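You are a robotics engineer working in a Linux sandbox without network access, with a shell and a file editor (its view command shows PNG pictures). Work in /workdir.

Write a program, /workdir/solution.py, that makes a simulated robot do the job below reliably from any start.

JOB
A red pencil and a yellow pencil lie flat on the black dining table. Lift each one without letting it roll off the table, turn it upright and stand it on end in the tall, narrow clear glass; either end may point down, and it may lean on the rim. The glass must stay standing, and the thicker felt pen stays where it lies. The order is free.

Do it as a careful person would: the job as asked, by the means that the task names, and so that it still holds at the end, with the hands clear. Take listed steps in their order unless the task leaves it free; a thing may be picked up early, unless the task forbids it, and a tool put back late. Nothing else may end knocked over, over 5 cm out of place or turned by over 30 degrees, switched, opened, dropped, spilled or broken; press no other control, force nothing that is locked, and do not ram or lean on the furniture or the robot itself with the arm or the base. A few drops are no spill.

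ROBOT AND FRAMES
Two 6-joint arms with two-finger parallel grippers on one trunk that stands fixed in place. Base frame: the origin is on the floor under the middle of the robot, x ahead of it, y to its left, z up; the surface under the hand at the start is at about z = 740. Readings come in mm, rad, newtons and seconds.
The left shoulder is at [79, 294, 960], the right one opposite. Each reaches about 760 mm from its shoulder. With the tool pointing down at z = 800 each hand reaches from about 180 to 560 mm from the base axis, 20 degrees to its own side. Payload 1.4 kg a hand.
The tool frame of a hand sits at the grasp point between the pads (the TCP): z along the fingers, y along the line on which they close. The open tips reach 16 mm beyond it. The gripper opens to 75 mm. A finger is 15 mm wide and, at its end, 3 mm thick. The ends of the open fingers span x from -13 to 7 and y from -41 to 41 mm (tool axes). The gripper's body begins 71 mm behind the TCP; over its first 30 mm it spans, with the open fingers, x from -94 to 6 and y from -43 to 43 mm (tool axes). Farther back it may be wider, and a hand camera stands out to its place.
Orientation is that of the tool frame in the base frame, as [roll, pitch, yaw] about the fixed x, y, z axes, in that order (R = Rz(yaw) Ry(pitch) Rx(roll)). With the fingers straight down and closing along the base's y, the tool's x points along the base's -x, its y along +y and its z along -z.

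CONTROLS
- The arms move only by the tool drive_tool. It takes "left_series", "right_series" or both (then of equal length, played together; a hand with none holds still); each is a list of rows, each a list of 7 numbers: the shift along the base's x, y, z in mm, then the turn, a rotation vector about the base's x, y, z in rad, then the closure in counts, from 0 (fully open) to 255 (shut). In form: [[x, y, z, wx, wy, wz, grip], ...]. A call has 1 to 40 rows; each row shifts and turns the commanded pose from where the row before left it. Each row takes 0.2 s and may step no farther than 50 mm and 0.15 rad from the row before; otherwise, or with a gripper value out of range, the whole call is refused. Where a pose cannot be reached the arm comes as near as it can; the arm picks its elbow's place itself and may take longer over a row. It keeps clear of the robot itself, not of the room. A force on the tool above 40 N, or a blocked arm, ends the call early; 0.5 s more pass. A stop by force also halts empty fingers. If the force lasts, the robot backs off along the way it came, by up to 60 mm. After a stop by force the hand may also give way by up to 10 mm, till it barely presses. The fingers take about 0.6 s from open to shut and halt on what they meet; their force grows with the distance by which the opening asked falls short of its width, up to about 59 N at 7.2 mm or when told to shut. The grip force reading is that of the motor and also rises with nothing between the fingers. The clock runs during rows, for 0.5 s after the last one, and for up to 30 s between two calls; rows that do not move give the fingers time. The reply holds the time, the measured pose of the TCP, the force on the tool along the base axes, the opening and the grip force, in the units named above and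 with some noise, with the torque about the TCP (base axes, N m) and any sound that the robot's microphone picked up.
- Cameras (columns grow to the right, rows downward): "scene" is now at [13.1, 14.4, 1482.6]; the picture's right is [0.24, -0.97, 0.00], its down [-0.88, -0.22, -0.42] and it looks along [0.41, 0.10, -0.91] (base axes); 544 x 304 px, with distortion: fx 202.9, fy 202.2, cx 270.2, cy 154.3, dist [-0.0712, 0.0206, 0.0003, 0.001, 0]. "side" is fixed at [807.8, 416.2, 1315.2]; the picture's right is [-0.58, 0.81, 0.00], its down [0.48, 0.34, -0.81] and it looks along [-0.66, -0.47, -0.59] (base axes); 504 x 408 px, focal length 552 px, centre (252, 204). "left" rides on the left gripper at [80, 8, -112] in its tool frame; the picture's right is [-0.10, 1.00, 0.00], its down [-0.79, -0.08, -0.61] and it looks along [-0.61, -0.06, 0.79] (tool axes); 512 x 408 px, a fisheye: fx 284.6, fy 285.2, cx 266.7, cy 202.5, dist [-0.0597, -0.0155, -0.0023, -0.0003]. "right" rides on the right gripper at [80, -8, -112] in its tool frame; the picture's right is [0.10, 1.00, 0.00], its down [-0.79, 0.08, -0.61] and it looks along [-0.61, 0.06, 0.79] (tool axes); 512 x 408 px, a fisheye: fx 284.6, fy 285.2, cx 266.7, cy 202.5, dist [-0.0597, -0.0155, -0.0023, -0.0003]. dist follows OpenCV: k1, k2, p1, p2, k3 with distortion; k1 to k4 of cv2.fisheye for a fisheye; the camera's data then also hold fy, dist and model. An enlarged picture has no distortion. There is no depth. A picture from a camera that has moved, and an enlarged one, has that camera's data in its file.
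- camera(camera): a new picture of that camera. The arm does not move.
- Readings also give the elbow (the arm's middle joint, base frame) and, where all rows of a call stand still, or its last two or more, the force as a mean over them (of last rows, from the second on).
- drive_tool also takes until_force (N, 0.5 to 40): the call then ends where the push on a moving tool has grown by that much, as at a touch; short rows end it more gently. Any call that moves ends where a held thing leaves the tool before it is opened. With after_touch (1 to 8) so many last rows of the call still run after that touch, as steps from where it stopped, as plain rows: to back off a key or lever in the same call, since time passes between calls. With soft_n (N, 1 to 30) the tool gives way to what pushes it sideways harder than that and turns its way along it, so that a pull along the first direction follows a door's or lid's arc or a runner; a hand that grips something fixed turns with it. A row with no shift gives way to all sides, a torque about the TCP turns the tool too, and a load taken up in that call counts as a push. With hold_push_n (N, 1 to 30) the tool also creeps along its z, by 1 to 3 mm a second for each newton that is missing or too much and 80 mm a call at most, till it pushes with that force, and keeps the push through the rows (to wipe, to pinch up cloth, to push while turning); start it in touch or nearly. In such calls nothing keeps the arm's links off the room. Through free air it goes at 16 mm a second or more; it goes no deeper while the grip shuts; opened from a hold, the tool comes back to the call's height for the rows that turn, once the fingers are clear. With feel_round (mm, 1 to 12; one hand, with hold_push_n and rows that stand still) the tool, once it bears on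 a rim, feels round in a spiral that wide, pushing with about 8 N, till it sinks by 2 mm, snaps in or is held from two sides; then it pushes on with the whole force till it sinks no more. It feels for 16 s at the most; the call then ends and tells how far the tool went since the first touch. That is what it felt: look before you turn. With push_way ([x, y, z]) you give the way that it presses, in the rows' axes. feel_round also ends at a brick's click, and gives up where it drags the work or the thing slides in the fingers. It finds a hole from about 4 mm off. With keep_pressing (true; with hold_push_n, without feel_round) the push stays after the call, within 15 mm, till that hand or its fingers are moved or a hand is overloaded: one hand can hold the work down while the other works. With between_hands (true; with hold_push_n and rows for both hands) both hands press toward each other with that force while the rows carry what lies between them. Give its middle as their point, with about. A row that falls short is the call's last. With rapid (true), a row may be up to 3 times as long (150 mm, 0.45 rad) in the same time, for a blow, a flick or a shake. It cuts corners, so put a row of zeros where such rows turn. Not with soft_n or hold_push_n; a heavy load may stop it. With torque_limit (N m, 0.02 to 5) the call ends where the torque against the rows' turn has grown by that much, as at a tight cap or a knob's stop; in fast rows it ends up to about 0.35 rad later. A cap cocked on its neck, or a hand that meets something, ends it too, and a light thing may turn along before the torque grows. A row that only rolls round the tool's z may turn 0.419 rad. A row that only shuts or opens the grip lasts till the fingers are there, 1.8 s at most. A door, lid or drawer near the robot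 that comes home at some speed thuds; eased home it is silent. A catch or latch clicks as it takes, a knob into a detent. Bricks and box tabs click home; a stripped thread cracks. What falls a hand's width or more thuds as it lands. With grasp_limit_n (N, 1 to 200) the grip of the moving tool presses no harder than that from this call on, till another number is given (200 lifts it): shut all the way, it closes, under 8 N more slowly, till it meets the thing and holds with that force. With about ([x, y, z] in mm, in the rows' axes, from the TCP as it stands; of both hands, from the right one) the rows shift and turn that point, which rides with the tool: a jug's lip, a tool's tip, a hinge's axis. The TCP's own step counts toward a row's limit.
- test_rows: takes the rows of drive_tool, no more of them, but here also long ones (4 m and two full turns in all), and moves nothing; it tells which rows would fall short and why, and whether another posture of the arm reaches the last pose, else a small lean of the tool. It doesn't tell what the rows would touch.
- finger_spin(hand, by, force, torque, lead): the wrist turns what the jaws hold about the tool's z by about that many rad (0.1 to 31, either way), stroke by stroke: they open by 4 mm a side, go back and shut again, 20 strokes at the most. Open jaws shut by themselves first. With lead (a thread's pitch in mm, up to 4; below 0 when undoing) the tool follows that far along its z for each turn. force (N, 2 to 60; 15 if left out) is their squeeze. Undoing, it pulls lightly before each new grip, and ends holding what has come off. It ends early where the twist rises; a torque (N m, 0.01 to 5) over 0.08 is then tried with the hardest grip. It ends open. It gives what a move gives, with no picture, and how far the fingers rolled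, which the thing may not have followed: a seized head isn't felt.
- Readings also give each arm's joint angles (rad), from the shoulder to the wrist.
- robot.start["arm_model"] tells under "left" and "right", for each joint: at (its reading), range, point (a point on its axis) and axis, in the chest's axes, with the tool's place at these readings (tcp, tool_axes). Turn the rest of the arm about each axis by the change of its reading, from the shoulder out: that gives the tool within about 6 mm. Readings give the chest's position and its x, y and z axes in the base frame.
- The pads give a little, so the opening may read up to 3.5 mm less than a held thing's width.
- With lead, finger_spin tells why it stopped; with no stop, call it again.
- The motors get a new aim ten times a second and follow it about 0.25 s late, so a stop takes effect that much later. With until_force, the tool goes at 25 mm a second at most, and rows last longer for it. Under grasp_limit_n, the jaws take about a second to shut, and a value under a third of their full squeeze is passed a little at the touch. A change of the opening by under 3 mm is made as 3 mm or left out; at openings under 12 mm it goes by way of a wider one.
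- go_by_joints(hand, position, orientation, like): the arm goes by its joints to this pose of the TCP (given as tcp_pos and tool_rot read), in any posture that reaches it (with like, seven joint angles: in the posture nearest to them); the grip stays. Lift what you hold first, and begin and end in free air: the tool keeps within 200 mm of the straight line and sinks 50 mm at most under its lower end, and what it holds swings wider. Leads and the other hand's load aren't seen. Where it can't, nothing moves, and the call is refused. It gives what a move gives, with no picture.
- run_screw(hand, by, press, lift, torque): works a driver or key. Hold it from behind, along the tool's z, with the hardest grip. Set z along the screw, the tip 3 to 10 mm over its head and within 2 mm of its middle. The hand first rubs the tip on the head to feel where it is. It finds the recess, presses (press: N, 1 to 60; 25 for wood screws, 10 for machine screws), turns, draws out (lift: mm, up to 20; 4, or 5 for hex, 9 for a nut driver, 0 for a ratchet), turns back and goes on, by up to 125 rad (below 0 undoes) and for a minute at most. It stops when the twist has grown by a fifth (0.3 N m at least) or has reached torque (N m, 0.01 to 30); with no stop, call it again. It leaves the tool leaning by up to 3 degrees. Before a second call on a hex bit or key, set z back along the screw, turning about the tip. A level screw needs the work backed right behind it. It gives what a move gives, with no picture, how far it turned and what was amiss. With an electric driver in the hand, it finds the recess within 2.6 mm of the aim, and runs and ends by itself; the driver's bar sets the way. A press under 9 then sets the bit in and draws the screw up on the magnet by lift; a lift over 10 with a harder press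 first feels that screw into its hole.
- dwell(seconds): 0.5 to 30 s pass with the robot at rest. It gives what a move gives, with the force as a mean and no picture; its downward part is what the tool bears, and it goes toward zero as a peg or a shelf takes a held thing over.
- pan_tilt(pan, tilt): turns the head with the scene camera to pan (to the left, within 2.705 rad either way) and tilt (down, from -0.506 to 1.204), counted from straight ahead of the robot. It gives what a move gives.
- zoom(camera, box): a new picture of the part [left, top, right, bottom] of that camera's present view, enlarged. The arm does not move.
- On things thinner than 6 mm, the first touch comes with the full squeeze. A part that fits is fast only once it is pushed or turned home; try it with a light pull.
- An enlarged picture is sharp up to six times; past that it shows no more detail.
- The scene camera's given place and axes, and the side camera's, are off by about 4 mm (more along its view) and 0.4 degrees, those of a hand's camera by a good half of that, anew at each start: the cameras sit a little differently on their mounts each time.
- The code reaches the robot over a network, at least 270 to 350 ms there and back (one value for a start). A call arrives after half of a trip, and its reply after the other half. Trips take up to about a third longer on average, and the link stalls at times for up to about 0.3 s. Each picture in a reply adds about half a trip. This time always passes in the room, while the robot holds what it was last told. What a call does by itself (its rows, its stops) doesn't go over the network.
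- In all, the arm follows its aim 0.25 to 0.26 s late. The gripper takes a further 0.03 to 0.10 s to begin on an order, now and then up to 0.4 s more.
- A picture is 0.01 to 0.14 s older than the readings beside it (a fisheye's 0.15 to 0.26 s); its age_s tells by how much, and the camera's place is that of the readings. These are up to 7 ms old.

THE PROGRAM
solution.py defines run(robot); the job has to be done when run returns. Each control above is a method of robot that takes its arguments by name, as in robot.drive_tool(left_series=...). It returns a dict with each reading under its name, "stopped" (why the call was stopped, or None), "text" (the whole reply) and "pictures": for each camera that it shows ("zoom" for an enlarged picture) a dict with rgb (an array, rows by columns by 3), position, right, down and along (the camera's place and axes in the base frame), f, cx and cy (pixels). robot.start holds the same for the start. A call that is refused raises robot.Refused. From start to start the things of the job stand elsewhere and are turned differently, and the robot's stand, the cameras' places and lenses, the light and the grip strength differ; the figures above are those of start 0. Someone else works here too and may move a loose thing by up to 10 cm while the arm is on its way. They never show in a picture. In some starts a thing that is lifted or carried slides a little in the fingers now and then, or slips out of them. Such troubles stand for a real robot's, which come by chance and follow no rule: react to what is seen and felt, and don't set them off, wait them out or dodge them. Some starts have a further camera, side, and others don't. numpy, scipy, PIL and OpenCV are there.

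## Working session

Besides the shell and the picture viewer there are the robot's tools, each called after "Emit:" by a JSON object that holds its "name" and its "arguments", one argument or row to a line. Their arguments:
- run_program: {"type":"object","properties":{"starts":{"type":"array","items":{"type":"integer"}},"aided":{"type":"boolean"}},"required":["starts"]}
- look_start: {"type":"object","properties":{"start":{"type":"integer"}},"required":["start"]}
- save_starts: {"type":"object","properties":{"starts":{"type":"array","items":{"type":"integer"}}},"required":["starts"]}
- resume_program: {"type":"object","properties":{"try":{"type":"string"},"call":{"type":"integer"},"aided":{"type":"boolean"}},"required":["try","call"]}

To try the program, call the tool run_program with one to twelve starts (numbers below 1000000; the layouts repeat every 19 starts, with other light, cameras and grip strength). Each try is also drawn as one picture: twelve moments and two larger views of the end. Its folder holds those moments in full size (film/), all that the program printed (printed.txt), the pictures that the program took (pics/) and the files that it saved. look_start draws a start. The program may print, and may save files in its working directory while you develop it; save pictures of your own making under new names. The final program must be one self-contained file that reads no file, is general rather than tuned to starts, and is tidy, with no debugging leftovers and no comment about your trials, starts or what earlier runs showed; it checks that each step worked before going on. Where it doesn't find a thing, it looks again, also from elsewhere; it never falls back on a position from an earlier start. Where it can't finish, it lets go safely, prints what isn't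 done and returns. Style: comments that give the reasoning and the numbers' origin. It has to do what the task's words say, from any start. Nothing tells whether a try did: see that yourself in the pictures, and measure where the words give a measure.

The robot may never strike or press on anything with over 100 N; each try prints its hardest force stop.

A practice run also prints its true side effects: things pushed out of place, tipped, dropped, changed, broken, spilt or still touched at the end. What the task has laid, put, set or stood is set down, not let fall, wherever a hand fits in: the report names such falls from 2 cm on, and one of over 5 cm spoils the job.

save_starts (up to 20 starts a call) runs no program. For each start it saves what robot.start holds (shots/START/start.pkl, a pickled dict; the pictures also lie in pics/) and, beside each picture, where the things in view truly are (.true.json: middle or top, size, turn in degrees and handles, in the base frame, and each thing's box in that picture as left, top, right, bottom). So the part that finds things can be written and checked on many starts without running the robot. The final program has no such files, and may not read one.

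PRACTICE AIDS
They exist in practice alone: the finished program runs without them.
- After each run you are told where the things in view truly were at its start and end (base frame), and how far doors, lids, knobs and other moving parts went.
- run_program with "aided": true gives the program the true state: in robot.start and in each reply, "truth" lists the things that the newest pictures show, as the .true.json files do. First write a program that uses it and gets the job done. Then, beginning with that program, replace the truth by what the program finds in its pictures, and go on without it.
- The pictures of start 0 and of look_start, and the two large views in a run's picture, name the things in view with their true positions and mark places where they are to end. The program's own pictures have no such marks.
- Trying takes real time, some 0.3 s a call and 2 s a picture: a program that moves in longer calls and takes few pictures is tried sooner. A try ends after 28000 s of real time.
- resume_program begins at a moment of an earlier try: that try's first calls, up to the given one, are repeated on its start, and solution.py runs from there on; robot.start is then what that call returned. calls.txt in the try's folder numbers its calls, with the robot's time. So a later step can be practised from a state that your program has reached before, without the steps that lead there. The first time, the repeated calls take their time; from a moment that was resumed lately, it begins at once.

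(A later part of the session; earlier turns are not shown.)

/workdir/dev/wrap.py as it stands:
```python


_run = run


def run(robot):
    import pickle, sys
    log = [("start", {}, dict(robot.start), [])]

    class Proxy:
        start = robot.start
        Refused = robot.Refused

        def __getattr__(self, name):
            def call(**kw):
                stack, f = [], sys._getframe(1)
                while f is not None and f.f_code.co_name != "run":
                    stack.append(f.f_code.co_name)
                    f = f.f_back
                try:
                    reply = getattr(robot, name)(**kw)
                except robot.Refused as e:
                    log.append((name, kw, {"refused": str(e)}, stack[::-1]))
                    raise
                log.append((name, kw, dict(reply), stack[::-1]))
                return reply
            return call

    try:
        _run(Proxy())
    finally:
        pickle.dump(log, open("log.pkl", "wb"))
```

```bash
cd /workdir && sed -n 860,1390p dev/sol.py
```

```text
    def cost(self, grasp):
        """What speaks against a grasp, about 1 for a slight drawback; infinite if it collides."""
        carry = poses_along(grasp.carry(self.glass))
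        poses = poses_along(grasp.approach()) + carry
        if isinstance(grasp, Shift):
            poses += poses_along(grasp.approach(grasp.goal))
        hands = np.array([tcp + HAND @ axes.T for tcp, axes in poses])

        along = grasp.rod.way @ grasp.pinch_pose()[1]

        def doubt(axes):
            """The readings' error grows to 15 as the wrist turns the pencil upright."""
            return 15 * abs((axes @ along)[2])

        room = min(self.room_to_glass(hand) - doubt(axes) for hand, (_, axes) in zip(hands, poses))
        # A pencil that lies close to the glass only has to come no closer.
        s = np.linspace(0, LENGTH, 17)
        allowance = max(20 - self.room_to_glass(grasp.rod.at(s)), 0)
        for tcp, axes in carry:
            pencil = tcp + (PINCH + np.outer(s - grasp.stub, along)) @ axes.T
            room = min(room, self.room_to_glass(pencil) + allowance - doubt(axes))

        # Beside the table, chairs and a bag on one rise up to 55 above its top, from 20 beyond
        # its edge on; the gripper's body, which reaches 100 behind the pinch, would rest on them.
        low = hands[hands[..., 2] < TABLE + 55]
        overhang = max(low[:, 1].max() - self.overview.left, self.overview.right - low[:, 1].min())
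        finger_room = self.others.query(low, distance_upper_bound=10)[0].min()
        if room < 5 or finger_room < 1.5 or overhang > 20:
            return np.inf
        return ((max(28 - room, 0) / 5)**2 + (max(9 - finger_room, 0) / 2)**2
                + (max(overhang - 10, 0) / 5)**2)


def from_end(rod, end):
    """A pencil's rod, which runs from its blunt end, as it runs from the given end."""
    return rod if end == "blunt" else rod.reversed()


def ranked(options, most=np.inf):
    """From pairs of cost and grasp, the grasps that cost less than `most`, the cheapest first."""
    return [grasp for cost, grasp in sorted(options, key=lambda pair: pair[0]) if cost < most]


def other_end(end):
    return "sharp" if end == "blunt" else "blunt"


class Held:
    """A pencil in the fingers, in the tool frame as the readings give it.

    This takes up both the readings' error and any slide of the pencil.
    """

    def __init__(self, grasp):
        self.grasp = grasp
        self.local = Rod(PINCH - grasp.stub * ALONG, ALONG)
        self.measured = False

    def rod(self, pose):
        return Rod(pose[0] + pose[1] @ self.local.start, pose[1] @ self.local.way)

    def tip(self, pose):
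        return self.rod(pose).at(LENGTH)

    def seen_at(self, rod, pose):
        self.local = Rod((rod.start - pose[0]) @ pose[1], rod.way @ pose[1])
        self.measured = True

    def pose_for(self, tip, axes):
        """The reading at which the pencil's lower end is at `tip` and the tool truly has `axes`."""
        error = Rotation.align_vectors([self.local.way], [ALONG])[0].as_matrix()
        read = axes @ error.T
        return tip - read @ self.local.at(LENGTH), read


# --------------------------------------------------------------------------------------- job

class Job:
    # Head poses for the table: the first shows all of it, the others are for a second look.
    OVERVIEWS = ((0.0, 1.0), (0.5, 0.95), (-0.5, 0.95), (0.0, 0.75))
    # See facing_glass. The first suits most places; the others are for a far or a near glass.
    SWINGS = tuple(np.radians([60, 45, 80]))
    # Over the felt pen, over the things beside the table, and over the glass.
    LIFTS = (40, 110, 190)
    LEANS = (0.0, 0.14)     # 8 degrees let the hand reach 35 farther
    # A pencil that is only to be laid elsewhere may be held anywhere and at any slant.
    STUBS = (85, 110, 135, 25)
    SLANTS = tuple(np.radians([90, 70, 110]))
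    FAIR = 8    # a grasp that costs more is tried only if the pencil cannot be laid elsewhere

    def __init__(self, robot):
        self.rig = Rig(robot)
        self.glass = None       # the point under the glass's axis at z = 0
        self.heads = None       # the two head poses for measuring near the glass
        self.standing = {}      # the pencils in the glass, as rods from the floor up
        self.failed = []        # grasps that turned out awkward

    def do(self):
        """Look, take the next step and clear the view, until no pencil is left on the table."""
        for hand in HANDS:
            self.rig.park(hand, TRAVEL_Z)
        self.calibrate()
        for round_ in range(ROUNDS + 1):
            overview, lying = self.take_stock()
            grasp = self.choose_grasp(overview, lying) if round_ < ROUNDS else None
            if grasp is None:
                break
            try:
                self.pick(grasp)
                if isinstance(grasp, Shift):
                    grasp.rod = grasp.goal
                    self.let_go(grasp)
                    self.failed.clear()
                else:
                    self.stand(Held(grasp))
            except Setback as setback:
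                print(f"{grasp.colour} pencil: {setback}")
                if isinstance(setback, Awkward):
                    self.failed.append(grasp)
                self.let_go(grasp)
            # Near the glass the hand has to clear it; elsewhere it leaves the way it came.
            near_glass = np.hypot(*(self.rig.aim[grasp.hand][0] - self.glass)[:2]) < 150
            self.rig.park(grasp.hand, TRAVEL_Z if near_glass else grasp.approach()[1][0][2])

    # ------------------------------------------------------------------------------- looking

    def overviews(self):
        x0, x1, y0, y1 = Overview.AREA
        area = np.array(list(product((x0 + 50, x1), (y0 + 100, y1 - 100), [TABLE])))
        for head in self.OVERVIEWS:
            yield Overview(self.rig.look(head, area))

    def find_glass(self):
        """Search the table for the glass; returns the overview that showed it."""
        for overview in self.overviews():
            for guess in overview.glass_guesses():
                view = self.rig.look(self.rig.head, column(guess, 55, TABLE, RIM_Z))
                place, score = fit_glass(view, guess, 28)
                # The glass scores 0.6 to 0.9, less with pencils in it; the bare table under 0.3.
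                if score > 0.42:
                    self.glass = place
                    sides = [facing_glass(place, hand, self.SWINGS[0]) for hand in HANDS]
                    self.heads = self.rig.widest_pair(np.vstack(
                        [column(place, 36, TABLE, FLOOR_Z + LENGTH + HOVER + 100)]
                        + [column(place - BESIDE * side, 15, BESIDE_Z - 20, BESIDE_Z + 110)
                           for side in sides]))
                    return overview
        raise Setback("no standing glass is to be seen")

    def follow_glass(self, views, reach=14):
        """Bring the glass's place up to date; False if it is no longer about there."""
        (a, score_a), (b, score_b) = (fit_glass(view, self.glass, reach) for view in views)
        if min(score_a, score_b) < 0.3 or np.linalg.norm(a - b) > 3:
            return False
        self.glass = (a + b) / 2
        return True

    def look_at_glass(self):
        return self.rig.look_twice(self.heads, column(self.glass, 50, TABLE, FLOOR_Z + LENGTH))

    def regain_glass(self):
        """Find a glass that has been moved; returns two views of it."""
        self.find_glass()
        views = self.look_at_glass()
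        if not self.follow_glass(views):
            raise Setback("the views of the glass do not agree")
        return views

    def calibrate(self):
        """Find the head camera's mount error; both views must then agree on the glass's place."""
        for radius in (170, 120, 220):
            self.rig.mount = np.zeros(6)
            views = [self.find_glass().view]
            views += self.rig.look_twice(self.heads, column(self.glass, radius, TABLE, TABLE))
            self.rig.mount = fit_mount(views, self.glass)
            if self.follow_glass(self.look_at_glass(), reach=25):
                return
        raise Setback("the views of the glass do not agree")

    def in_glass(self, views, colour):
        """The pencil's rod from the floor up, if it runs from the glass's floor through its mouth."""
        rod = trace_upright(views, Rod(self.glass + FLOOR_Z * UP, UP), colour, 30)
        if rod is None:
            return None
        foot, mouth = rod.at_height(FLOOR_Z), rod.at_height(RIM_Z)
        off = [np.hypot(*(point - self.glass)[:2]) for point in (foot, mouth)]
        return Rod(foot, rod.way) if off[0] < FLOOR_R + 4 and off[1] < RIM_R + 4 else None

    def on_table(self, overview, colour):
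        """The lying pencil's rod from its blunt end, checked in an enlarged picture."""
        for guess in overview.pencil_guesses(colour):
            if guess.distance(self.glass + LYING_Z * UP) < FOOT_R - 3:
                continue    # nothing lies there: that is a pencil in the glass, seen from above
            ends = guess.at(np.array([-10, LENGTH + 10]))
            view = self.rig.look(self.rig.head,
                                 np.vstack([column(end, 25, TABLE, TABLE) for end in ends]))
            rod, length = trace_lying(view, guess, colour, 30)
            if abs(length - LENGTH) < 10:
                return blunt_end_first(view, rod, length)
        return None

    def take_stock(self):
        """See where each pencil is; returns an overview and the rods of those on the table."""
        views = self.look_at_glass()
        if not self.follow_glass(views):
            views = self.regain_glass()
        self.standing, lying, first = {}, {}, None
        self.note_standing(views)
        for overview in self.overviews():
            first = first or overview
            for colour in self.missing(lying):
                rod = self.on_table(overview, colour)
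                if rod is not None:
                    lying[colour] = rod
            if self.missing(lying):
                # In the glass, one pencil may have hidden the other.
                view = self.rig.look(self.rig.head, column(self.glass, 50, TABLE, FLOOR_Z + LENGTH))
                self.note_standing([view, views[0]])
                self.note_standing([view, views[1]])
            if not self.missing(lying):
                break
        return first, lying

    def note_standing(self, views):
        for colour in self.missing():
            rod = self.in_glass(views, colour)
            if rod is not None:
                self.standing[colour] = rod

    def missing(self, lying=()):
        return [colour for colour in COLOURS if colour not in self.standing and colour not in lying]

    def top(self):
        """The height of the glass, or of a pencil that sticks out of it."""
        return FLOOR_Z + LENGTH if self.standing else RIM_Z + BEAD

    def other(self, colour):
        return next((rod for name, rod in self.standing.items() if name != colour), None)

    # ------------------------------------------------------------------------------ planning

    def drawbacks(self, grasp):
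        """What speaks against a grasp apart from obstacles, on the scale of Obstacles.cost."""
        reaches_across = HANDS[grasp.hand] * (grasp.rod.at(LENGTH / 2) - self.glass)[1] < 0
        failures = sum((old.colour, old.hand, old.end, old.rod.distance(grasp.rod.start) < 30)
                       == (grasp.colour, grasp.hand, grasp.end, True) for old in self.failed)
        return 3 * reaches_across + 4 * failures + grasp.lift / 50 + 15 * grasp.lean

    def stance(self, colour, hand, swing, stub):
        return choose_stand(self.glass, hand, [swing], stub, self.other(colour))

    def upends(self, colour, rod, obstacles):
        """The ways to stand a pencil that lies along a rod, each with its cost."""
        for hand, end, swing in product(HANDS, STUB, self.SWINGS):
            stand = self.stance(colour, hand, swing, STUB[end])
            cramped = (8 - stand.score) / 2 + 3 * abs(swing - self.SWINGS[0])
            for lift, lean in product(self.LIFTS, self.LEANS):
                grasp = Upend(colour, hand, end, from_end(rod, end), STUB[end], lift, lean, SLANT,
                              swing)
                yield obstacles.cost(grasp) + self.drawbacks(grasp) + cramped, grasp

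    def shifts(self, colour, rod, obstacles):
        """Ways to lay a pencil where a fair grasp gets at it, the best hold on it first."""
        def fair(goal):
            return any(map(self.in_reach, ranked(self.upends(colour, goal, obstacles), self.FAIR)))

        def rated(grasps):
            return ranked((obstacles.cost(g) + self.drawbacks(g), g) for g in grasps)

        goals = list(islice(filter(fair, obstacles.free_places(rod)), 3))
        holds = (Shift(colour, hand, end, from_end(rod, end), *rest, goal=from_end(rod, end))
                 for hand, end, *rest
                 in product(HANDS, STUB, self.STUBS, self.LIFTS, self.LEANS, self.SLANTS))
        for hold in filter(self.in_reach, rated(holds)):
            yield from rated(replace(hold, goal=from_end(goal, end))
                             for goal in goals for end in STUB)

    def in_reach(self, grasp):
        """Whether the arm reaches the whole way, with some to spare for the readings' error."""
        _, above, pose = grasp.approach()
        way = [above, turned(pose, 0.06), turned(pose, -0.06), *grasp.carry(self.glass)]
        if isinstance(grasp, Shift):
            way += grasp.approach(grasp.goal)[::-1]
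        else:
            stand = self.stance(grasp.colour, grasp.hand, grasp.swing, grasp.stub)
            low = Held(grasp).pose_for(self.glass + stand.foot - 10 * UP, stand.axes)
            way += [raised(low, self.top() + CROSS + 25 - stand.foot[2]), low]
        return self.rig.reaches(grasp.hand, way)

    def choose_grasp(self, overview, lying):
        """The best grasp that stands a pencil, or else one that makes room for such a grasp."""
        cases = [(colour, rod, Obstacles(self.glass, self.top(), overview, rod))
                 for colour, rod in lying.items()]
        upends = [option for case in cases for option in self.upends(*case)]
        fair = ranked(upends, self.FAIR)
        grasps = chain(fair, *(self.shifts(*case) for case in cases), ranked(upends)[len(fair):])
        grasp = next(filter(self.in_reach, grasps), None)
        if grasp is None and lying:
            print("No hand gets at what still lies on the table with room to spare.")
        return grasp

    # ------------------------------------------------------------------------------- picking

    def sight_lying(self, grasp, z=LYING_Z):
        """Bring the grasp's rod up to date from the hand's camera, which shares the hand's error."""
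        view = self.rig.hand_view(grasp.hand)
        guess = Rod(np.r_[grasp.rod.start[:2], z], grasp.rod.way)
        rod, length = trace_lying(view, guess, grasp.colour, 30, z)
        if length < 40:
            raise Setback("it is no longer where it was")
        # Only one end shows: the one behind the fingers, unless that lies under the gripper.
        if grasp.stub < LENGTH / 4:
            start = rod.at(overshoot(view, rod.start, rod.way, grasp.end))
        else:
            length -= overshoot(view, rod.at(length), rod.way, other_end(grasp.end))
            start = rod.at(length - LENGTH)
        # The readings' error makes it seem up to 15 and 7 degrees off; beyond that it has moved.
        rod = Rod(np.r_[start[:2], LYING_Z], rod.way)
        if (np.linalg.norm(rod.at(grasp.stub) - grasp.rod.at(grasp.stub)) > 24
                or angle_between(rod.way, guess.way) > 0.2):
            raise Setback("it is no longer where it was")
        grasp.rod = rod

    def touch_table(self, hand, pose):
        """Step down by 3 until the fingertips rest on the table, as they would at a pose."""
        rig = self.rig
        rig.steer(hand, raised(pose, 12))
        heights = []
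        for _ in range(12):
            heights.append(rig.pose(hand)[0][2] - pose[0][2])
            # The readings put the table within 6 of its place. Two steps that make no headway
            # press with about 5 N, and the fingers would drag; most of that is taken back.
            if len(heights) > 2 and heights[-3] - heights[-1] < 2:
                if heights[-1] < 9:
                    rig.drive(hand, [raised(rig.aim[hand], 3)], wait=0)
                    return
                if len(heights) > 5 and heights[-6] - heights[-1] < 4:
                    break
            rig.drive(hand, [raised(rig.aim[hand], -3)])
        raise Awkward("the fingers do not get down to the table")

    def pick(self, grasp):
        """Take the pencil and carry it off, with looks at 70 and 28 and before the fingers shut."""
        rig, hand = self.rig, grasp.hand
        _, above, pose = grasp.approach()
        rig.drive(hand, [above, raised(pose, 70)], grip=OPEN)
        self.sight_lying(grasp)
        rig.steer(hand, raised(grasp.pinch_pose(), 28))
        self.sight_lying(grasp)
        for _ in range(4):
            self.touch_table(hand, grasp.pinch_pose())
            # With the fingertips on the table, the pinch is at the pencil's height.
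            tcp, axes = rig.pose(hand)
            pinch = tcp + axes @ PINCH
            self.sight_lying(grasp, pinch[2])
            off = pinch - grasp.rod.at(grasp.stub)
            # The open fingers leave 8 on each side of the pencil.
            if (abs(off @ grasp.rod.way) < (3 if isinstance(grasp, Upend) else 8)
                    and abs(np.cross(off, grasp.rod.way)[2]) < 5):
                break
            rig.drive(hand, [raised(rig.aim[hand], 60), raised(grasp.pinch_pose(), 28)], stride=15)
        else:
            raise Awkward("the fingers do not come down beside it")
        rig.drive(hand, [], grip=SHUT, wait=5, grasp_limit_n=SQUEEZE)
        if not rig.holds(hand):
            raise Awkward("the fingers have missed it")
        grasp.stub += off @ grasp.rod.way
        carry = grasp.carry(self.glass)
        rig.drive(hand, carry[:1], stride=12)
        self.check_grip(hand)
        rig.drive(hand, carry[1:], stride=20)
        self.check_grip(hand)

    def check_grip(self, hand):
        if not self.rig.holds(hand):
            raise Setback("it has slipped out of the fingers")

    def lay_down(self, grasp):
        """Take a held pencil back the way it came and lay it along the grasp's rod."""
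        rig, hand = self.rig, grasp.hand
        aim, carry = rig.aim[hand], grasp.carry(self.glass)
        if np.hypot(*(aim[0] - self.glass)[:2]) < 70:
            # It may be in the glass: out upward first.
            height = self.top() + CROSS + LENGTH - grasp.stub
            rig.drive(hand, [raised(pose, height - pose[0][2]) for pose in (aim, carry[-1])],
                      stride=15)
        # The hand has got as far as the pose that is most like its own in slant and heading.
        last = np.argmin([np.linalg.norm(step_between(aim, pose)[3:]) for pose in carry])
        rig.drive(hand, carry[last::-1] + [raised(grasp.pinch_pose(), 28)], stride=15)
        self.touch_table(hand, grasp.pinch_pose())

    def let_go(self, grasp):
        """Open the fingers safely: a pencil that they still hold is laid down first."""
        rig, hand = self.rig, grasp.hand
        for _ in range(3):
            try:
                if rig.holds(hand):
                    self.lay_down(grasp)
                rig.drive(hand, [], grip=OPEN, wait=3)
                return
            except Setback as setback:
                print(f"{hand} hand, letting go: {setback}")
        rig.drive(hand, [], grip=OPEN, wait=3)

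    # ------------------------------------------------------------------------------ standing

    def sight_held(self, held, reach):
        """Look at the held pencil and the glass; returns the two views and the pencil's rod."""
        hand, colour = held.grasp.hand, held.grasp.colour
        guess = held.rod(self.rig.pose(hand))
        span = [column(point, reach / 2, point[2] - reach / 2, point[2])
                for point in guess.at(np.array([20, LENGTH]))]
        views = self.rig.look_twice(
            self.heads, np.vstack([column(self.glass, 40, TABLE, RIM_Z + 25), *span]))
        rod = trace_upright(views, guess, colour, reach)
        end = rod and lower_end(views, rod, colour, other_end(held.grasp.end))
        if end is not None:
            return views, Rod(rod.at(end - LENGTH), rod.way)
        return views, rod if held.measured else None

    def rise(self, held, height):
        """Lift the pencil straight up until its lower end is that far above the glass."""
        rig, hand = self.rig, held.grasp.hand
        lacking = self.top() + height - held.tip(rig.aim[hand])[2]
        rig.drive(hand, [raised(rig.aim[hand], max(lacking, 0))], stride=20, wait=0)

    def hover(self, held):
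        """Bring the pencil over its place in the glass, as two views confirm; returns the stance."""
        rig, hand, colour = self.rig, held.grasp.hand, held.grasp.colour
        swings = held.grasp.swing + np.radians([0, -12, 15, 30])
        stand = None
        for _ in range(6):
            views, rod = self.sight_held(held, 50)
            pose = rig.pose(hand)
            if rod is not None:
                held.seen_at(rod, pose)
            # The readings explain up to 7 degrees; with more, the fingers' own slant is unknown.
            if angle_between(held.local.way, ALONG) > np.radians(13):
                raise Setback("it has turned in the fingers")
            if not self.follow_glass(views):
                # Someone has moved the glass: rise clear of it, wherever it is, and search.
                self.rise(held, CROSS + 20)
                views, pose, stand = self.regain_glass(), rig.pose(hand), None
            if rod is None:
                # Something may hide it, or lie behind it in its own colour: show it higher up.
                rig.drive(hand, [raised(rig.aim[hand], 25)])
                self.check_grip(hand)
                continue
            if stand is None:
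                # Chosen once, as near ties would keep the hand going to and fro.
                for name in self.standing:
                    self.standing[name] = self.in_glass(views, name) or self.standing[name]
                stand = choose_stand(self.glass, hand, swings, held.grasp.stub, self.other(colour))
            above = self.glass + np.r_[stand.foot[:2], self.top() + HOVER]
            target = held.pose_for(above, stand.axes)
            # The mouth leaves at least 12 round the pencil, and the way down corrects the rest.
            if (np.linalg.norm((held.tip(pose) - above)[:2]) < 7
                    and np.linalg.norm(step_between(pose, target)[3:]) < 0.15):
                return stand
            self.rise(held, CROSS)
            rig.drive(hand, [raised(target, CROSS - HOVER)], stride=20)
            rig.steer(hand, target)
            self.check_grip(hand)
        raise Awkward("it cannot be lined up with the glass")

    def lower(self, held, stand, z):
        """Lower the pencil's end to within 2 of a height; False if something holds it up."""
        rig, hand = self.rig, held.grasp.hand
        for _ in range(10):
            top = held.tip(rig.pose(hand))[2]
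            if top < z + 2:
                return True
            level = top + (z - top) / np.ceil((top - z) / 20)
            rig.steer(hand, held.pose_for(self.glass + np.r_[stand.foot[:2], level], stand.axes),
                      stride=8)
            self.check_grip(hand)
            if rig.lag(hand) > 13:
                break
        return False

    def insert(self, held, stand):
        """Lower the pencil onto the floor of the glass, with two looks on the way."""
        rig, hand = self.rig, held.grasp.hand
        for z in (RIM_Z - 25, stand.foot[2] + 28):
            if not self.lower(held, stand, z):
                return False
            views, rod = self.sight_held(held, 20)
            self.follow_glass(views, reach=6)
            if rod is None:
                continue    # the other pencil may hide it; the last measure holds within 3
            guess = held.rod(rig.pose(hand))
            slide = (rod.at(LENGTH) - guess.at(LENGTH)) @ guess.way
            offs = {s: rod.at(s) - guess.at(s + slide) for s in (0, LENGTH)}
            if np.linalg.norm(offs[LENGTH]) > 10 or slide < -10:
                return False
            # Inside the glass one look is not trusted with more than 3 sideways.
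            start, tip = (guess.at(s + slide) + limited(off, 3) for s, off in offs.items())
            held.seen_at(Rod(tip, unit(start - tip)).reversed(), rig.pose(hand))
        # The last step is short, as the pencil may meet the floor a little early.
        self.lower(held, stand, stand.foot[2] + 10)
        self.lower(held, stand, stand.foot[2])
        return held.tip(rig.pose(hand))[2] < stand.foot[2] + 8

    def stand(self, held):
        rig, hand = self.rig, held.grasp.hand
        for _ in range(3):
            if self.insert(held, self.hover(held)):
                break
            self.rise(held, CROSS)
        else:
            raise Awkward("it does not go down into the glass")
        # The pencil sinks against the rim, and the fingers leave it along their own length.
        rig.drive(hand, [], grip=LOOSE, wait=4)
        tcp, axes = rig.aim[hand]
        rig.drive(hand, [(tcp - 55 * axes[:, 2] + 15 * UP, axes)], stride=8)


def run(robot):
    job = Job(robot)
    try:
        job.do()
    except Setback as setback:
        print(f"Cannot go on: {setback}.")
    for colour in job.missing():
        print(f"Not done: the {colour} pencil is not seen standing in the glass.")
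    if not job.missing():
        print("Both pencils stand in the glass.")
```

```bash
cd /workdir && cat dev/sol.py dev/wrap.py > solution.py && python -c "import ast;ast.parse(open('solution.py').read())" && awk 'length>100{print FILENAME": "FNR": "length}' dev/sol.py; python -m pyflakes dev/sol.py 2>&1 | head
```

```text
dev/sol.py: 1040: 102
dev/sol.py: 1164: 101
dev/sol.py: 1287: 101
python3.13: No module named pyflakes
```

Emit:
{"name": "run_program", "arguments": {
  "starts": [148,149,150,151,152,153,154,155,156,157,158,159],
  "aided": true
}}

```text
start 148: the program ran to its end; ended at 236 s after 155 calls; force stops 0; side effects: none; picture: runs/016_start148/film.png
truly, at the start (base frame, mm): coloured pencil middle [470.0, 165.0, 744.0], turned -90.0 degrees; tall glass top [540.0, -5.0, 749.0], turned -90.0 degrees; coloured pencil middle [470.0, -175.0, 744.0], turned -90.0 degrees; tall glass middle [540.0, -5.0, 810.0], turned -90.0 degrees; felt pen middle [640.0, -155.0, 746.0], turned -90.0 degrees
truly, at the end (base frame, mm): coloured pencil middle [547.0, -13.0, 828.0], turned -43.0 degrees; tall glass top [540.0, -5.0, 749.0], turned -91.0 degrees; coloured pencil middle [555.0, 5.0, 829.0], turned 42.0 degrees; tall glass middle [540.0, -5.0, 810.0], turned -91.0 degrees; felt pen middle [640.0, -155.0, 746.0], turned -90.0 degrees
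red pencil: it is no longer where it was
Both pencils stand in the glass.

start 149: the program ran to its end; ended at 207 s after 128 calls; force stops 0; side effects: none; picture: runs/016_start149/film.png
truly, at the start (base frame, mm): coloured pencil middle [420.0, 165.0, 744.0], turned -90.0 degrees; tall glass top [490.0, -5.0, 749.0], turned -90.0 degrees; coloured pencil middle [420.0, -175.0, 744.0], turned -90.0 degrees; tall glass middle [490.0, -5.0, 810.0], turned -90.0 degrees; felt pen middle [590.0, -155.0, 746.0], turned -90.0 degrees
truly, at the end (base frame, mm): coloured pencil middle [506.0, -13.0, 829.0], turned 151.0 degrees; tall glass top [490.0, -5.0, 749.0], turned -90.0 degrees; coloured pencil middle [502.0, 1.0, 828.0], turned 5.0 degrees; tall glass middle [490.0, -5.0, 810.0], turned -90.0 degrees; felt pen middle [590.0, -155.0, 746.0], turned -90.0 degrees
Both pencils stand in the glass.

start 150: the program ran to its end; ended at 236 s after 158 calls; force stops 0; side effects: none; picture: runs/016_start150/film.png
truly, at the start (base frame, mm): coloured pencil middle [470.0, 165.0, 744.0], turned -90.0 degrees; tall glass top [540.0, -5.0, 749.0], turned -90.0 degrees; coloured pencil middle [470.0, -175.0, 744.0], turned -90.0 degrees; tall glass middle [540.0, -5.0, 810.0], turned -90.0 degrees; felt pen middle [640.0, -155.0, 746.0], turned -90.0 degrees
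truly, at the end (base frame, mm): coloured pencil middle [554.0, -13.0, 828.0], turned 163.0 degrees; tall glass top [540.0, -5.0, 749.0], turned -90.0 degrees; coloured pencil middle [548.0, 9.0, 828.0], turned -142.0 degrees; tall glass middle [540.0, -5.0, 810.0], turned -90.0 degrees; felt pen middle [640.0, -155.0, 746.0], turned -90.0 degrees
yellow pencil: it is no longer where it was
Both pencils stand in the glass.

start 151: the program ran to its end; ended at 243 s after 155 calls; force stops 0; side effects: none; picture: runs/016_start151/film.png
truly, at the start (base frame, mm): coloured pencil middle [420.0, 165.0, 744.0], turned -90.0 degrees; tall glass top [490.0, -5.0, 749.0], turned -90.0 degrees; coloured pencil middle [420.0, -175.0, 744.0], turned -90.0 degrees; tall glass middle [490.0, -5.0, 810.0], turned -90.0 degrees; felt pen middle [590.0, -155.0, 746.0], turned -90.0 degrees
truly, at the end (base frame, mm): coloured pencil middle [506.0, -11.0, 829.0], turned 159.0 degrees; tall glass top [490.0, -5.0, 749.0], turned -90.0 degrees; coloured pencil middle [502.0, 0.0, 828.0], turned -2.0 degrees; tall glass middle [490.0, -5.0, 810.0], turned -90.0 degrees; felt pen middle [590.0, -155.0, 746.0], turned -90.0 degrees
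yellow pencil: stopped in row 5 (right hand): the held thing left the tool
Both pencils stand in the glass.

start 152: the program ran to its end; ended at 208 s after 130 calls; force stops 0; side effects: none; picture: runs/016_start152/film.png
truly, at the start (base frame, mm): coloured pencil middle [370.0, 215.0, 744.0], turned -90.0 degrees; tall glass top [411.0, 73.0, 749.0], turned 2.0 degrees; coloured pencil middle [370.0, -125.0, 744.0], turned -90.0 degrees; tall glass middle [411.0, 73.0, 810.0], turned 2.0 degrees; felt pen middle [540.0, -105.0, 746.0], turned -90.0 degrees; backpack middle [500.0, 439.0, 622.0]
truly, at the end (base frame, mm): coloured pencil middle [428.0, 68.0, 829.0], turned 159.0 degrees; tall glass top [411.0, 73.0, 749.0], turned 3.0 degrees; coloured pencil middle [416.0, 83.0, 828.0], turned 55.0 degrees; tall glass middle [411.0, 73.0, 810.0], turned 3.0 degrees; felt pen middle [540.0, -105.0, 746.0], turned -90.0 degrees
Both pencils stand in the glass.

start 153: the program ran to its end; ended at 277 s after 172 calls; force stops 0; side effects: none; picture: runs/016_start153/film.png
truly, at the start (base frame, mm): coloured pencil middle [470.0, 115.0, 744.0], turned -90.0 degrees; tall glass top [513.0, -31.0, 749.0], turned -174.0 degrees; coloured pencil middle [470.0, -225.0, 744.0], turned -90.0 degrees; tall glass middle [513.0, -31.0, 810.0], turned -174.0 degrees; felt pen middle [640.0, -205.0, 746.0], turned -90.0 degrees; backpack middle [600.0, 339.0, 622.0]
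truly, at the end (base frame, mm): coloured pencil middle [529.0, -38.0, 829.0], turned 151.0 degrees; tall glass top [513.0, -31.0, 749.0], turned -174.0 degrees; coloured pencil middle [519.0, -20.0, 828.0], turned 37.0 degrees; tall glass middle [513.0, -31.0, 810.0], turned -174.0 degrees; felt pen middle [640.0, -205.0, 746.0], turned -90.0 degrees
yellow pencil: it has turned in the fingers
Both pencils stand in the glass.

start 154: the program ran to its end; ended at 201 s after 130 calls; force stops 0; side effects: none; picture: runs/016_start154/film.png
truly, at the start (base frame, mm): coloured pencil middle [420.0, 165.0, 744.0], turned -90.0 degrees; tall glass top [488.0, 17.0, 749.0], turned 88.0 degrees; coloured pencil middle [420.0, -175.0, 744.0], turned -90.0 degrees; tall glass middle [488.0, 17.0, 810.0], turned 88.0 degrees; felt pen middle [590.0, -155.0, 746.0], turned -90.0 degrees
truly, at the end (base frame, mm): coloured pencil middle [504.0, 12.0, 829.0], turned 175.0 degrees; tall glass top [488.0, 17.0, 749.0], turned 88.0 degrees; coloured pencil middle [500.0, 21.0, 828.0], turned -4.0 degrees; tall glass middle [488.0, 17.0, 810.0], turned 88.0 degrees; felt pen middle [590.0, -155.0, 746.0], turned -90.0 degrees
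Both pencils stand in the glass.

start 155: the program ran to its end; ended at 209 s after 131 calls; force stops 0; side effects: none; picture: runs/016_start155/film.png
truly, at the start (base frame, mm): coloured pencil middle [470.0, 115.0, 744.0], turned -90.0 degrees; tall glass top [493.0, -31.0, 749.0], turned 5.0 degrees; coloured pencil middle [470.0, -225.0, 744.0], turned -90.0 degrees; tall glass middle [493.0, -31.0, 810.0], turned 5.0 degrees; felt pen middle [640.0, -205.0, 746.0], turned -90.0 degrees; backpack middle [600.0, 339.0, 622.0]
truly, at the end (base frame, mm): coloured pencil middle [507.0, -38.0, 828.0], turned 161.0 degrees; tall glass top [493.0, -31.0, 749.0], turned 6.0 degrees; coloured pencil middle [504.0, -26.0, 828.0], turned 9.0 degrees; tall glass middle [493.0, -31.0, 810.0], turned 6.0 degrees; felt pen middle [640.0, -205.0, 746.0], turned -90.0 degrees
Both pencils stand in the glass.

start 156: the program ran to its end; ended at 230 s after 148 calls; force stops 0; side effects: none; picture: runs/016_start156/film.png
truly, at the start (base frame, mm): coloured pencil middle [420.0, 115.0, 744.0], turned -90.0 degrees; tall glass top [409.0, -28.0, 749.0], turned -93.0 degrees; coloured pencil middle [420.0, -225.0, 744.0], turned -90.0 degrees; tall glass middle [409.0, -28.0, 810.0], turned -93.0 degrees; felt pen middle [590.0, -205.0, 746.0], turned -90.0 degrees; backpack middle [550.0, 339.0, 622.0]
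truly, at the end (base frame, mm): coloured pencil middle [424.0, -35.0, 829.0], turned 154.0 degrees; tall glass top [409.0, -28.0, 749.0], turned -93.0 degrees; coloured pencil middle [420.0, -24.0, 828.0], turned -4.0 degrees; tall glass middle [409.0, -28.0, 810.0], turned -93.0 degrees; felt pen middle [590.0, -205.0, 746.0], turned -90.0 degrees
red pencil: it is no longer where it was
Both pencils stand in the glass.

start 157: the program ran to its end; ended at 227 s after 142 calls; force stops 0; side effects: none; picture: runs/016_start157/film.png
truly, at the start (base frame, mm): coloured pencil middle [370.0, 115.0, 744.0], turned -90.0 degrees; tall glass top [446.0, -27.0, 749.0], turned 89.0 degrees; coloured pencil middle [370.0, -225.0, 744.0], turned -90.0 degrees; tall glass middle [446.0, -27.0, 810.0], turned 89.0 degrees; felt pen middle [540.0, -205.0, 746.0], turned -90.0 degrees; backpack middle [500.0, 339.0, 622.0]
truly, at the end (base frame, mm): coloured pencil middle [460.0, -34.0, 829.0], turned 154.0 degrees; tall glass top [446.0, -27.0, 749.0], turned 89.0 degrees; coloured pencil middle [458.0, -22.0, 828.0], turned -2.0 degrees; felt pen middle [540.0, -205.0, 746.0], turned -90.0 degrees; tall glass middle [446.0, -27.0, 810.0], turned 89.0 degrees; backpack middle [500.0, 339.0, 622.0]
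Both pencils stand in the glass.

start 158: the program ran to its end; ended at 242 s after 160 calls; force stops 0; side effects: none; picture: runs/016_start158/film.png
truly, at the start (base frame, mm): coloured pencil middle [370.0, 215.0, 744.0], turned -90.0 degrees; tall glass top [420.0, 68.0, 749.0], turned -2.0 degrees; coloured pencil middle [370.0, -125.0, 744.0], turned -90.0 degrees; tall glass middle [420.0, 68.0, 810.0], turned -2.0 degrees; felt pen middle [540.0, -105.0, 746.0], turned -90.0 degrees
truly, at the end (base frame, mm): coloured pencil middle [437.0, 61.0, 829.0], turned 148.0 degrees; tall glass top [420.0, 68.0, 749.0], turned -2.0 degrees; coloured pencil middle [429.0, 78.0, 828.0], turned 42.0 degrees; tall glass middle [420.0, 68.0, 810.0], turned -2.0 degrees; felt pen middle [540.0, -105.0, 746.0], turned -90.0 degrees
red pencil: it is no longer where it was
Both pencils stand in the glass.

start 159: the program ran to its end; ended at 204 s after 135 calls; force stops 0; side effects: none; picture: runs/016_start159/film.png
truly, at the start (base frame, mm): coloured pencil middle [420.0, 165.0, 744.0], turned -90.0 degrees; tall glass top [465.0, 24.0, 749.0], turned -179.0 degrees; coloured pencil middle [420.0, -175.0, 744.0], turned -90.0 degrees; tall glass middle [465.0, 24.0, 810.0], turned -179.0 degrees; felt pen middle [590.0, -155.0, 746.0], turned -90.0 degrees
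truly, at the end (base frame, mm): coloured pencil middle [480.0, 16.0, 828.0], turned 156.0 degrees; tall glass top [465.0, 24.0, 749.0], turned -179.0 degrees; coloured pencil middle [471.0, 36.0, 828.0], turned 34.0 degrees; tall glass middle [465.0, 24.0, 810.0], turned -179.0 degrees; felt pen middle [590.0, -155.0, 746.0], turned -90.0 degrees
Both pencils stand in the glass.
```

View /workdir/runs/016_start153/film.png

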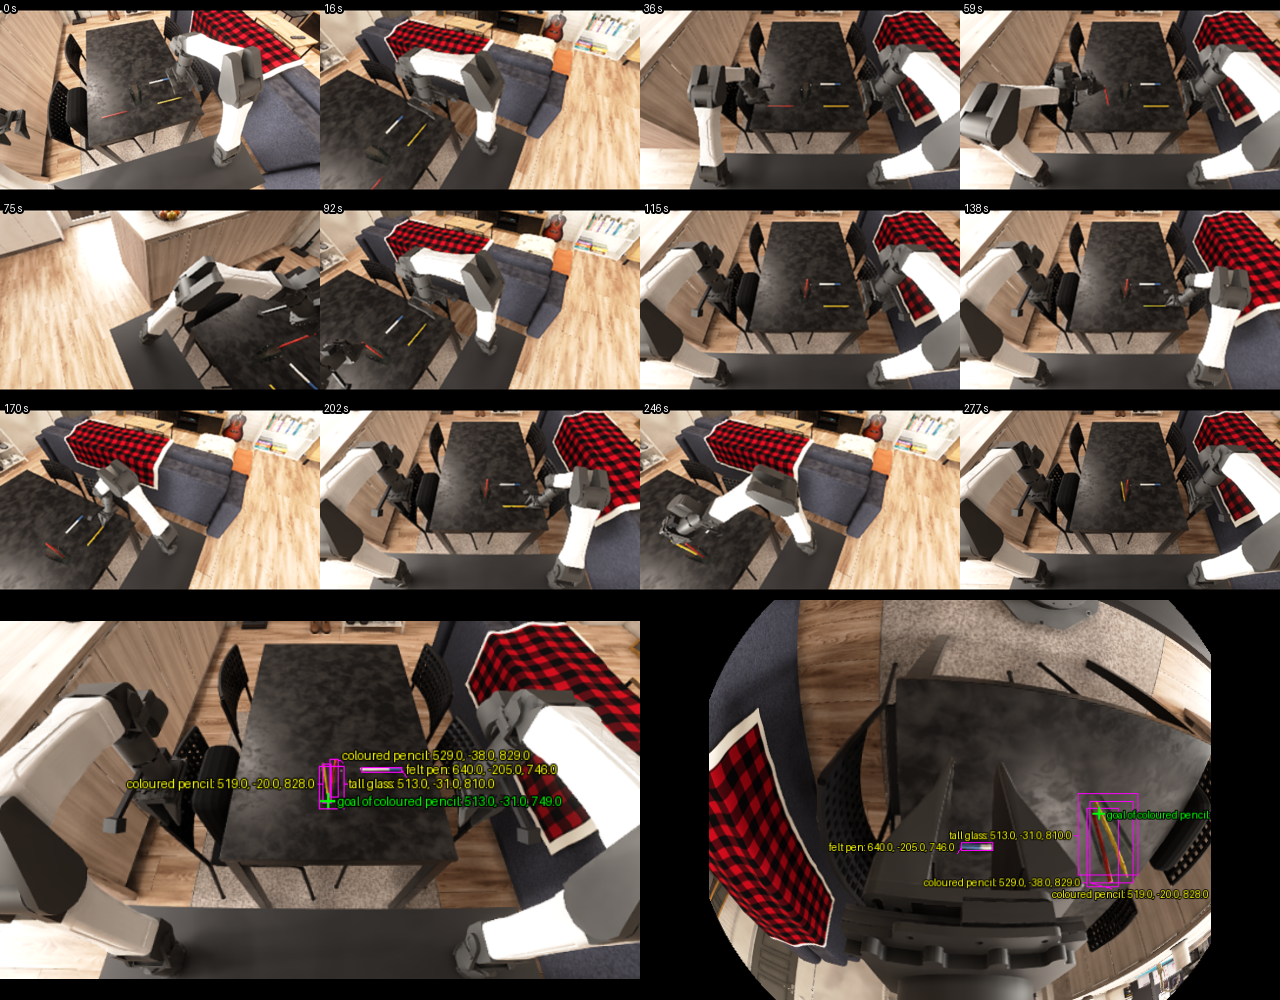

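```bash
cd /workdir && cat dev/tr.py && python dev/tr.py 'runs/016_start153' 20 100 60
```

```text
import sys,pickle,numpy as np
from scipy.spatial.transform import Rotation as Rot
np.set_printoptions(precision=1,suppress=True,linewidth=220)
import glob
d=glob.glob('/workdir/runs/'+sys.argv[1])[-1]
log=pickle.load(open(d+'/log.pkl','rb'))
a,b=(int(sys.argv[2]),int(sys.argv[3])) if len(sys.argv)>3 else (0,len(log))
aim={h:np.array(log[0][2][h+'_tcp_pos']) for h in('left','right')}
for i,(n,kw,r,st) in enumerate(log):
    st='.'.join(x for x in st if x not in('do','<listcomp>','look','look_twice','drive','hand_view','_run'))
    o=''
    if 'refused' in r: o='REFUSED '+r['refused'][:200]
    elif n=='drive_tool':
        h='left' if 'left_series' in kw else 'right'; rows=np.array(kw[h+'_series']); aim[h]=aim[h]+rows[:,:3].sum(0)
        p=np.array(r[h+'_tcp_pos'])
        o=f"{h[0]} n{len(rows)} g{rows[-1,6]:.0f} p{p} lag{p-aim[h]} w{r[h+'_gripper_width']} F{np.array(r[h+'_wrist_force'])} {(r['stopped'] or '')[:70]}"
        if r['stopped']: aim[h]=p
    elif n=='test_rows': o=r['text'][:int(sys.argv[4]) if len(sys.argv)>4 else 130].replace('\n',' ')
    elif n=='pan_tilt':
        if 'v' not in sys.argv: continue
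        o=str(kw)
    elif n in('zoom','camera'):
        o=' '.join(f"{np.array(t['centre']).astype(int)}y{t['yaw']:.0f}t{t['tilt']}" for t in r.get('truth',[]) if t['name']=='coloured pencil')
    if a<=i<b: print(i,n[:4],st,o)Traceback (most recent call last):
  File "/workdir/dev/tr.py", line 5, in <module>
    d=glob.glob('/workdir/runs/'+sys.argv[1])[-1]
      ~~~~~~~~~~~~~~~~~~~~~~~~~~~~~~~~~~~~~~~^^^^
IndexError: list index out of range
```

```bash
cd /workdir && python dev/tr.py '016_start153' 60 135 30
```

```text
60 driv stand.insert.lower.steer l n3 g255 p[524.6 -33.7 957.1] lag[-0.1 -1.2  7. ] w5.8 F[0.8 0.1 1.9] 
61 driv stand.insert.lower.steer l n3 g255 p[522.1 -33.3 944. ] lag[-1.9 -1.3  7.5] w5.8 F[-0.1 -0.5  2.9] 
62 zoom stand.insert.sight_held [526 -35 856]y151t88 [ 470 -225  744]y-90t0
64 zoom stand.insert.sight_held [526 -35 856]y151t88 [ 470 -225  744]y-90t0
65 driv stand.insert.lower.steer l n4 g255 p[523.1 -35.1 926. ] lag[-0.5 -1.   7.3] w5.8 F[0.7 0.1 2. ] 
66 driv stand.insert.lower.steer l n3 g255 p[522.7 -34.4 916.5] lag[ 0.6 -0.1  7.8] w5.8 F[-0.4  0.5  2.6] 
67 driv stand l n4 g180 p[522.  -34.7 914.7] lag[-0.1 -0.4  6. ] w21.8 F[ 0.7 -0.6  2.1] 
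68 driv stand l n9 g180 p[502.    9.  939.9] lag[ 2.9 -3.  -2.6] w21.8 F[ 3.7 -2.7 -2.1] 
69 driv park l n1 g180 p[497.6  11.5 946.7] lag[-1.5 -0.5 -8.3] w21.8 F[ 1.  -0.7 -2.6] 
70 driv park l n14 g180 p[297.2 298.9 999. ] lag[-2.8 -1.1 -1. ] w21.8 F[-5.4 -0.3 -3.7] 
71 go_b park 
72 zoom take_stock.look_at_glass [530 -38 829]y155t87 [ 470 -225  744]y-90t0
74 zoom take_stock.look_at_glass [530 -38 829]y155t87 [ 470 -225  744]y-90t0
76 zoom take_stock.overviews [530 -38 829]y155t87 [ 470 -225  744]y-90t0
77 zoom take_stock.on_table [530 -38 829]y155t87 [ 470 -225  744]y-90t0
78 test choose_grasp.in_reach.reaches every row is in reach
79 driv pick r n17 g170 p[ 470.1 -281.3  831.6] lag[2.6 0.5 4.6] w25.0 F[0.2 0.5 2.2] 
80 came pick.sight_lying [530 -38 829]y155t87 [ 470 -225  744]y-90t0
81 driv pick.steer r n5 g170 p[ 468.1 -284.5  784.7] lag[2.2 0.1 4.3] w25.0 F[0.2 0.7 1.3] 
82 came pick.sight_lying [530 -38 829]y155t87 [ 470 -225  744]y-90t0
83 driv pick.touch_table.steer r n3 g170 p[ 467.4 -283.   768.1] lag[-0.2 -1.   3.3] w25.0 F[-3.4  0.8  1.4] 
84 driv pick.touch_table r n2 g170 p[ 466.6 -283.3  764.4] lag[-1.  -1.3  2.6] w25.0 F[-4.1  0.8  2.2] 
85 driv pick.touch_table r n2 g170 p[ 466.6 -282.8  761. ] lag[-1.  -0.8  2.2] w25.0 F[-4.2  0.8  3.8] 
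86 driv pick.touch_table r n2 g170 p[ 467.2 -282.   758. ] lag[-0.4 -0.   2.2] w25.0 F[-4.3 -0.2  1.2] 
87 driv pick.touch_table r n2 g170 p[ 467.1 -282.6  754.6] lag[-0.5 -0.6  1.8] w25.0 F[-4.3  0.1  1.6] 
88 driv pick.touch_table r n2 g170 p[ 467.2 -283.   754.5] lag[-0.4 -1.   4.7] w25.3 F[-2.4  0.   3. ] 
89 driv pick.touch_table r n2 g170 p[ 467.3 -282.7  754.4] lag[-0.3 -0.7  7.6] w25.3 F[-2.6  0.4  4.1] 
90 driv pick.touch_table r n1 g170 p[ 467.5 -282.7  754.7] lag[-0.1 -0.7  4.9] w25.0 F[-4.7  1.3  2.1] 
91 came pick.sight_lying [530 -38 829]y155t87 [ 470 -225  744]y-90t0
92 driv pick r n5 g255 p[ 470.9 -282.8  755. ] lag[ 3.3 -0.8  5.2] w6.4 F[-0.9  0.3  1.8] 
93 driv pick r n5 g255 p[ 467.  -282.5  790.5] lag[-3.9  0.2 -6.5] w6.7 F[ 0.3 -0.5 -2.4] 
94 driv pick r n31 g255 p[ 440.8 -137.4  944.1] lag[1.7 0.4 3. ] w5.8 F[2.8 0.1 1.5] 
96 zoom stand.hover.sight_held [530 -38 829]y155t87 [ 453 -112  892]y-127t105
98 zoom stand.hover.sight_held [530 -38 829]y155t87 [ 453 -112  892]y-127t105
99 driv let_go.lay_down r n33 g255 p[ 472.6 -283.8  790.3] lag[ 1.7 -1.1  5.3] w5.8 F[-0.2  1.7  1.3] 
100 driv let_go.lay_down.touch_table.steer r n3 g255 p[ 470.9 -282.6  770.3] lag[ 1.7 -1.1  6.6] w5.8 F[0.5 0.2 1.2] 
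101 driv let_go.lay_down.touch_table r n2 g255 p[ 470.5 -283.   765.9] lag[ 1.3 -1.5  5.2] w5.8 F[-1.5  0.6  2.5] 
102 driv let_go.lay_down.touch_table r n2 g255 p[ 470.4 -282.2  762.2] lag[ 1.2 -0.7  4.5] w5.8 F[-2.1 -0.2  2.6] 
103 driv let_go.lay_down.touch_table r n2 g255 p[ 470.7 -282.8  760.1] lag[ 1.5 -1.3  5.4] w5.8 F[0.3 0.4 1.8] 
104 driv let_go.lay_down.touch_table r n2 g255 p[ 471.1 -283.1  757.6] lag[ 1.9 -1.6  5.9] w5.8 F[-0.3  0.9  1.3] 
105 driv let_go.lay_down.touch_table r n2 g255 p[ 471.2 -282.6  756.1] lag[ 2.  -1.1  7.4] w5.8 F[-1.2  0.2  2.5] 
106 driv let_go.lay_down.touch_table r n2 g255 p[ 471.3 -282.3  755.9] lag[ 2.1 -0.8 10.2] w5.8 F[-2.7  0.   4.1] 
107 driv let_go.lay_down.touch_table r n1 g255 p[ 471.2 -281.9  756.1] lag[ 2.  -0.4  7.4] w5.8 F[-2.7  0.3  1.5] 
108 driv let_go r n3 g170 p[ 471.3 -282.2  756. ] lag[ 2.1 -0.7  7.3] w25.0 F[-3.1  0.2  2.7] 
109 driv park r n4 g170 p[ 466.6 -280.5  860. ] lag[-2.6  1.  -7. ] w25.0 F[-0.5  0.3 -3. ] 
110 driv park r n14 g170 p[ 302.4 -300.2  999.2] lag[ 2.4 -0.2 -0.8] w25.0 F[5.3 0.  2.7] 
111 go_b park 
112 zoom take_stock.look_at_glass [530 -38 829]y155t87 [ 470 -223  744]y-90t0
114 zoom take_stock.look_at_glass [530 -38 829]y155t87 [ 470 -223  744]y-90t0
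116 zoom take_stock.overviews [530 -38 829]y155t87 [ 470 -223  744]y-90t0
117 zoom take_stock.on_table [530 -38 829]y155t87 [ 470 -223  744]y-90t0
118 test choose_grasp.in_reach.reaches every row is in reach
119 driv pick r n17 g170 p[ 470.1 -280.1  831.2] lag[2.4 0.2 4.2] w25.0 F[-1.9 -0.3  2.3] 
120 came pick.sight_lying [530 -38 829]y155t87 [ 470 -223  744]y-90t0
121 driv pick.steer r n5 g170 p[ 468.7 -283.2  786.1] lag[ 2.2 -0.5  5.3] w25.0 F[ 1.1 -0.2  1.2] 
122 came pick.sight_lying [530 -38 829]y155t87 [ 470 -223  744]y-90t0
123 driv pick.touch_table.steer r n3 g170 p[ 468.3 -281.4  770. ] lag[ 0.3 -1.1  6.2] w25.0 F[-0.4  0.9  1.7] 
124 driv pick.touch_table r n2 g170 p[ 467.2 -281.2  764.6] lag[-0.8 -0.9  3.8] w25.0 F[-2.3 -1.1  2. ] 
125 driv pick.touch_table r n2 g170 p[ 468.7 -281.   762.3] lag[ 0.7 -0.7  4.5] w25.0 F[-1.2  0.   1.1] 
126 driv pick.touch_table r n2 g170 p[ 469.1 -281.3  759.5] lag[ 1.1 -1.   4.7] w25.0 F[-2.4  0.6  1.3] 
127 driv pick.touch_table r n2 g170 p[ 469.4 -281.   757. ] lag[ 1.4 -0.7  5.2] w25.0 F[-1.8 -0.2  1.8] 
128 driv pick.touch_table r n2 g170 p[ 469.2 -281.1  754.3] lag[ 1.2 -0.8  5.5] w25.0 F[-1.7  0.6  2.1] 
129 driv pick.touch_table r n2 g170 p[ 469.3 -281.3  754.1] lag[ 1.3 -1.   8.3] w25.0 F[-2.3  1.2  3.3] 
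130 driv pick.touch_table r n2 g170 p[ 469.3 -281.2  754. ] lag[ 1.3 -0.9 11.2] w25.0 F[-3.   0.5  4.7] 
131 driv pick.touch_table r n1 g170 p[ 469.3 -280.7  754.1] lag[ 1.3 -0.4  8.3] w25.0 F[-3.1 -0.2  4.8] 
132 came pick.sight_lying [530 -38 829]y155t87 [ 470 -223  744]y-90t0
133 driv pick r n5 g255 p[ 468.5 -280.4  754.1] lag[ 0.5 -0.1  8.3] w6.4 F[-0.9 -0.6  3.6] 
134 driv pick r n6 g255 p[ 467.2 -280.1  788.4] lag[-4.1  0.5 -8.6] w6.4 F[ 1.7 -0.4 -2.2] 
```

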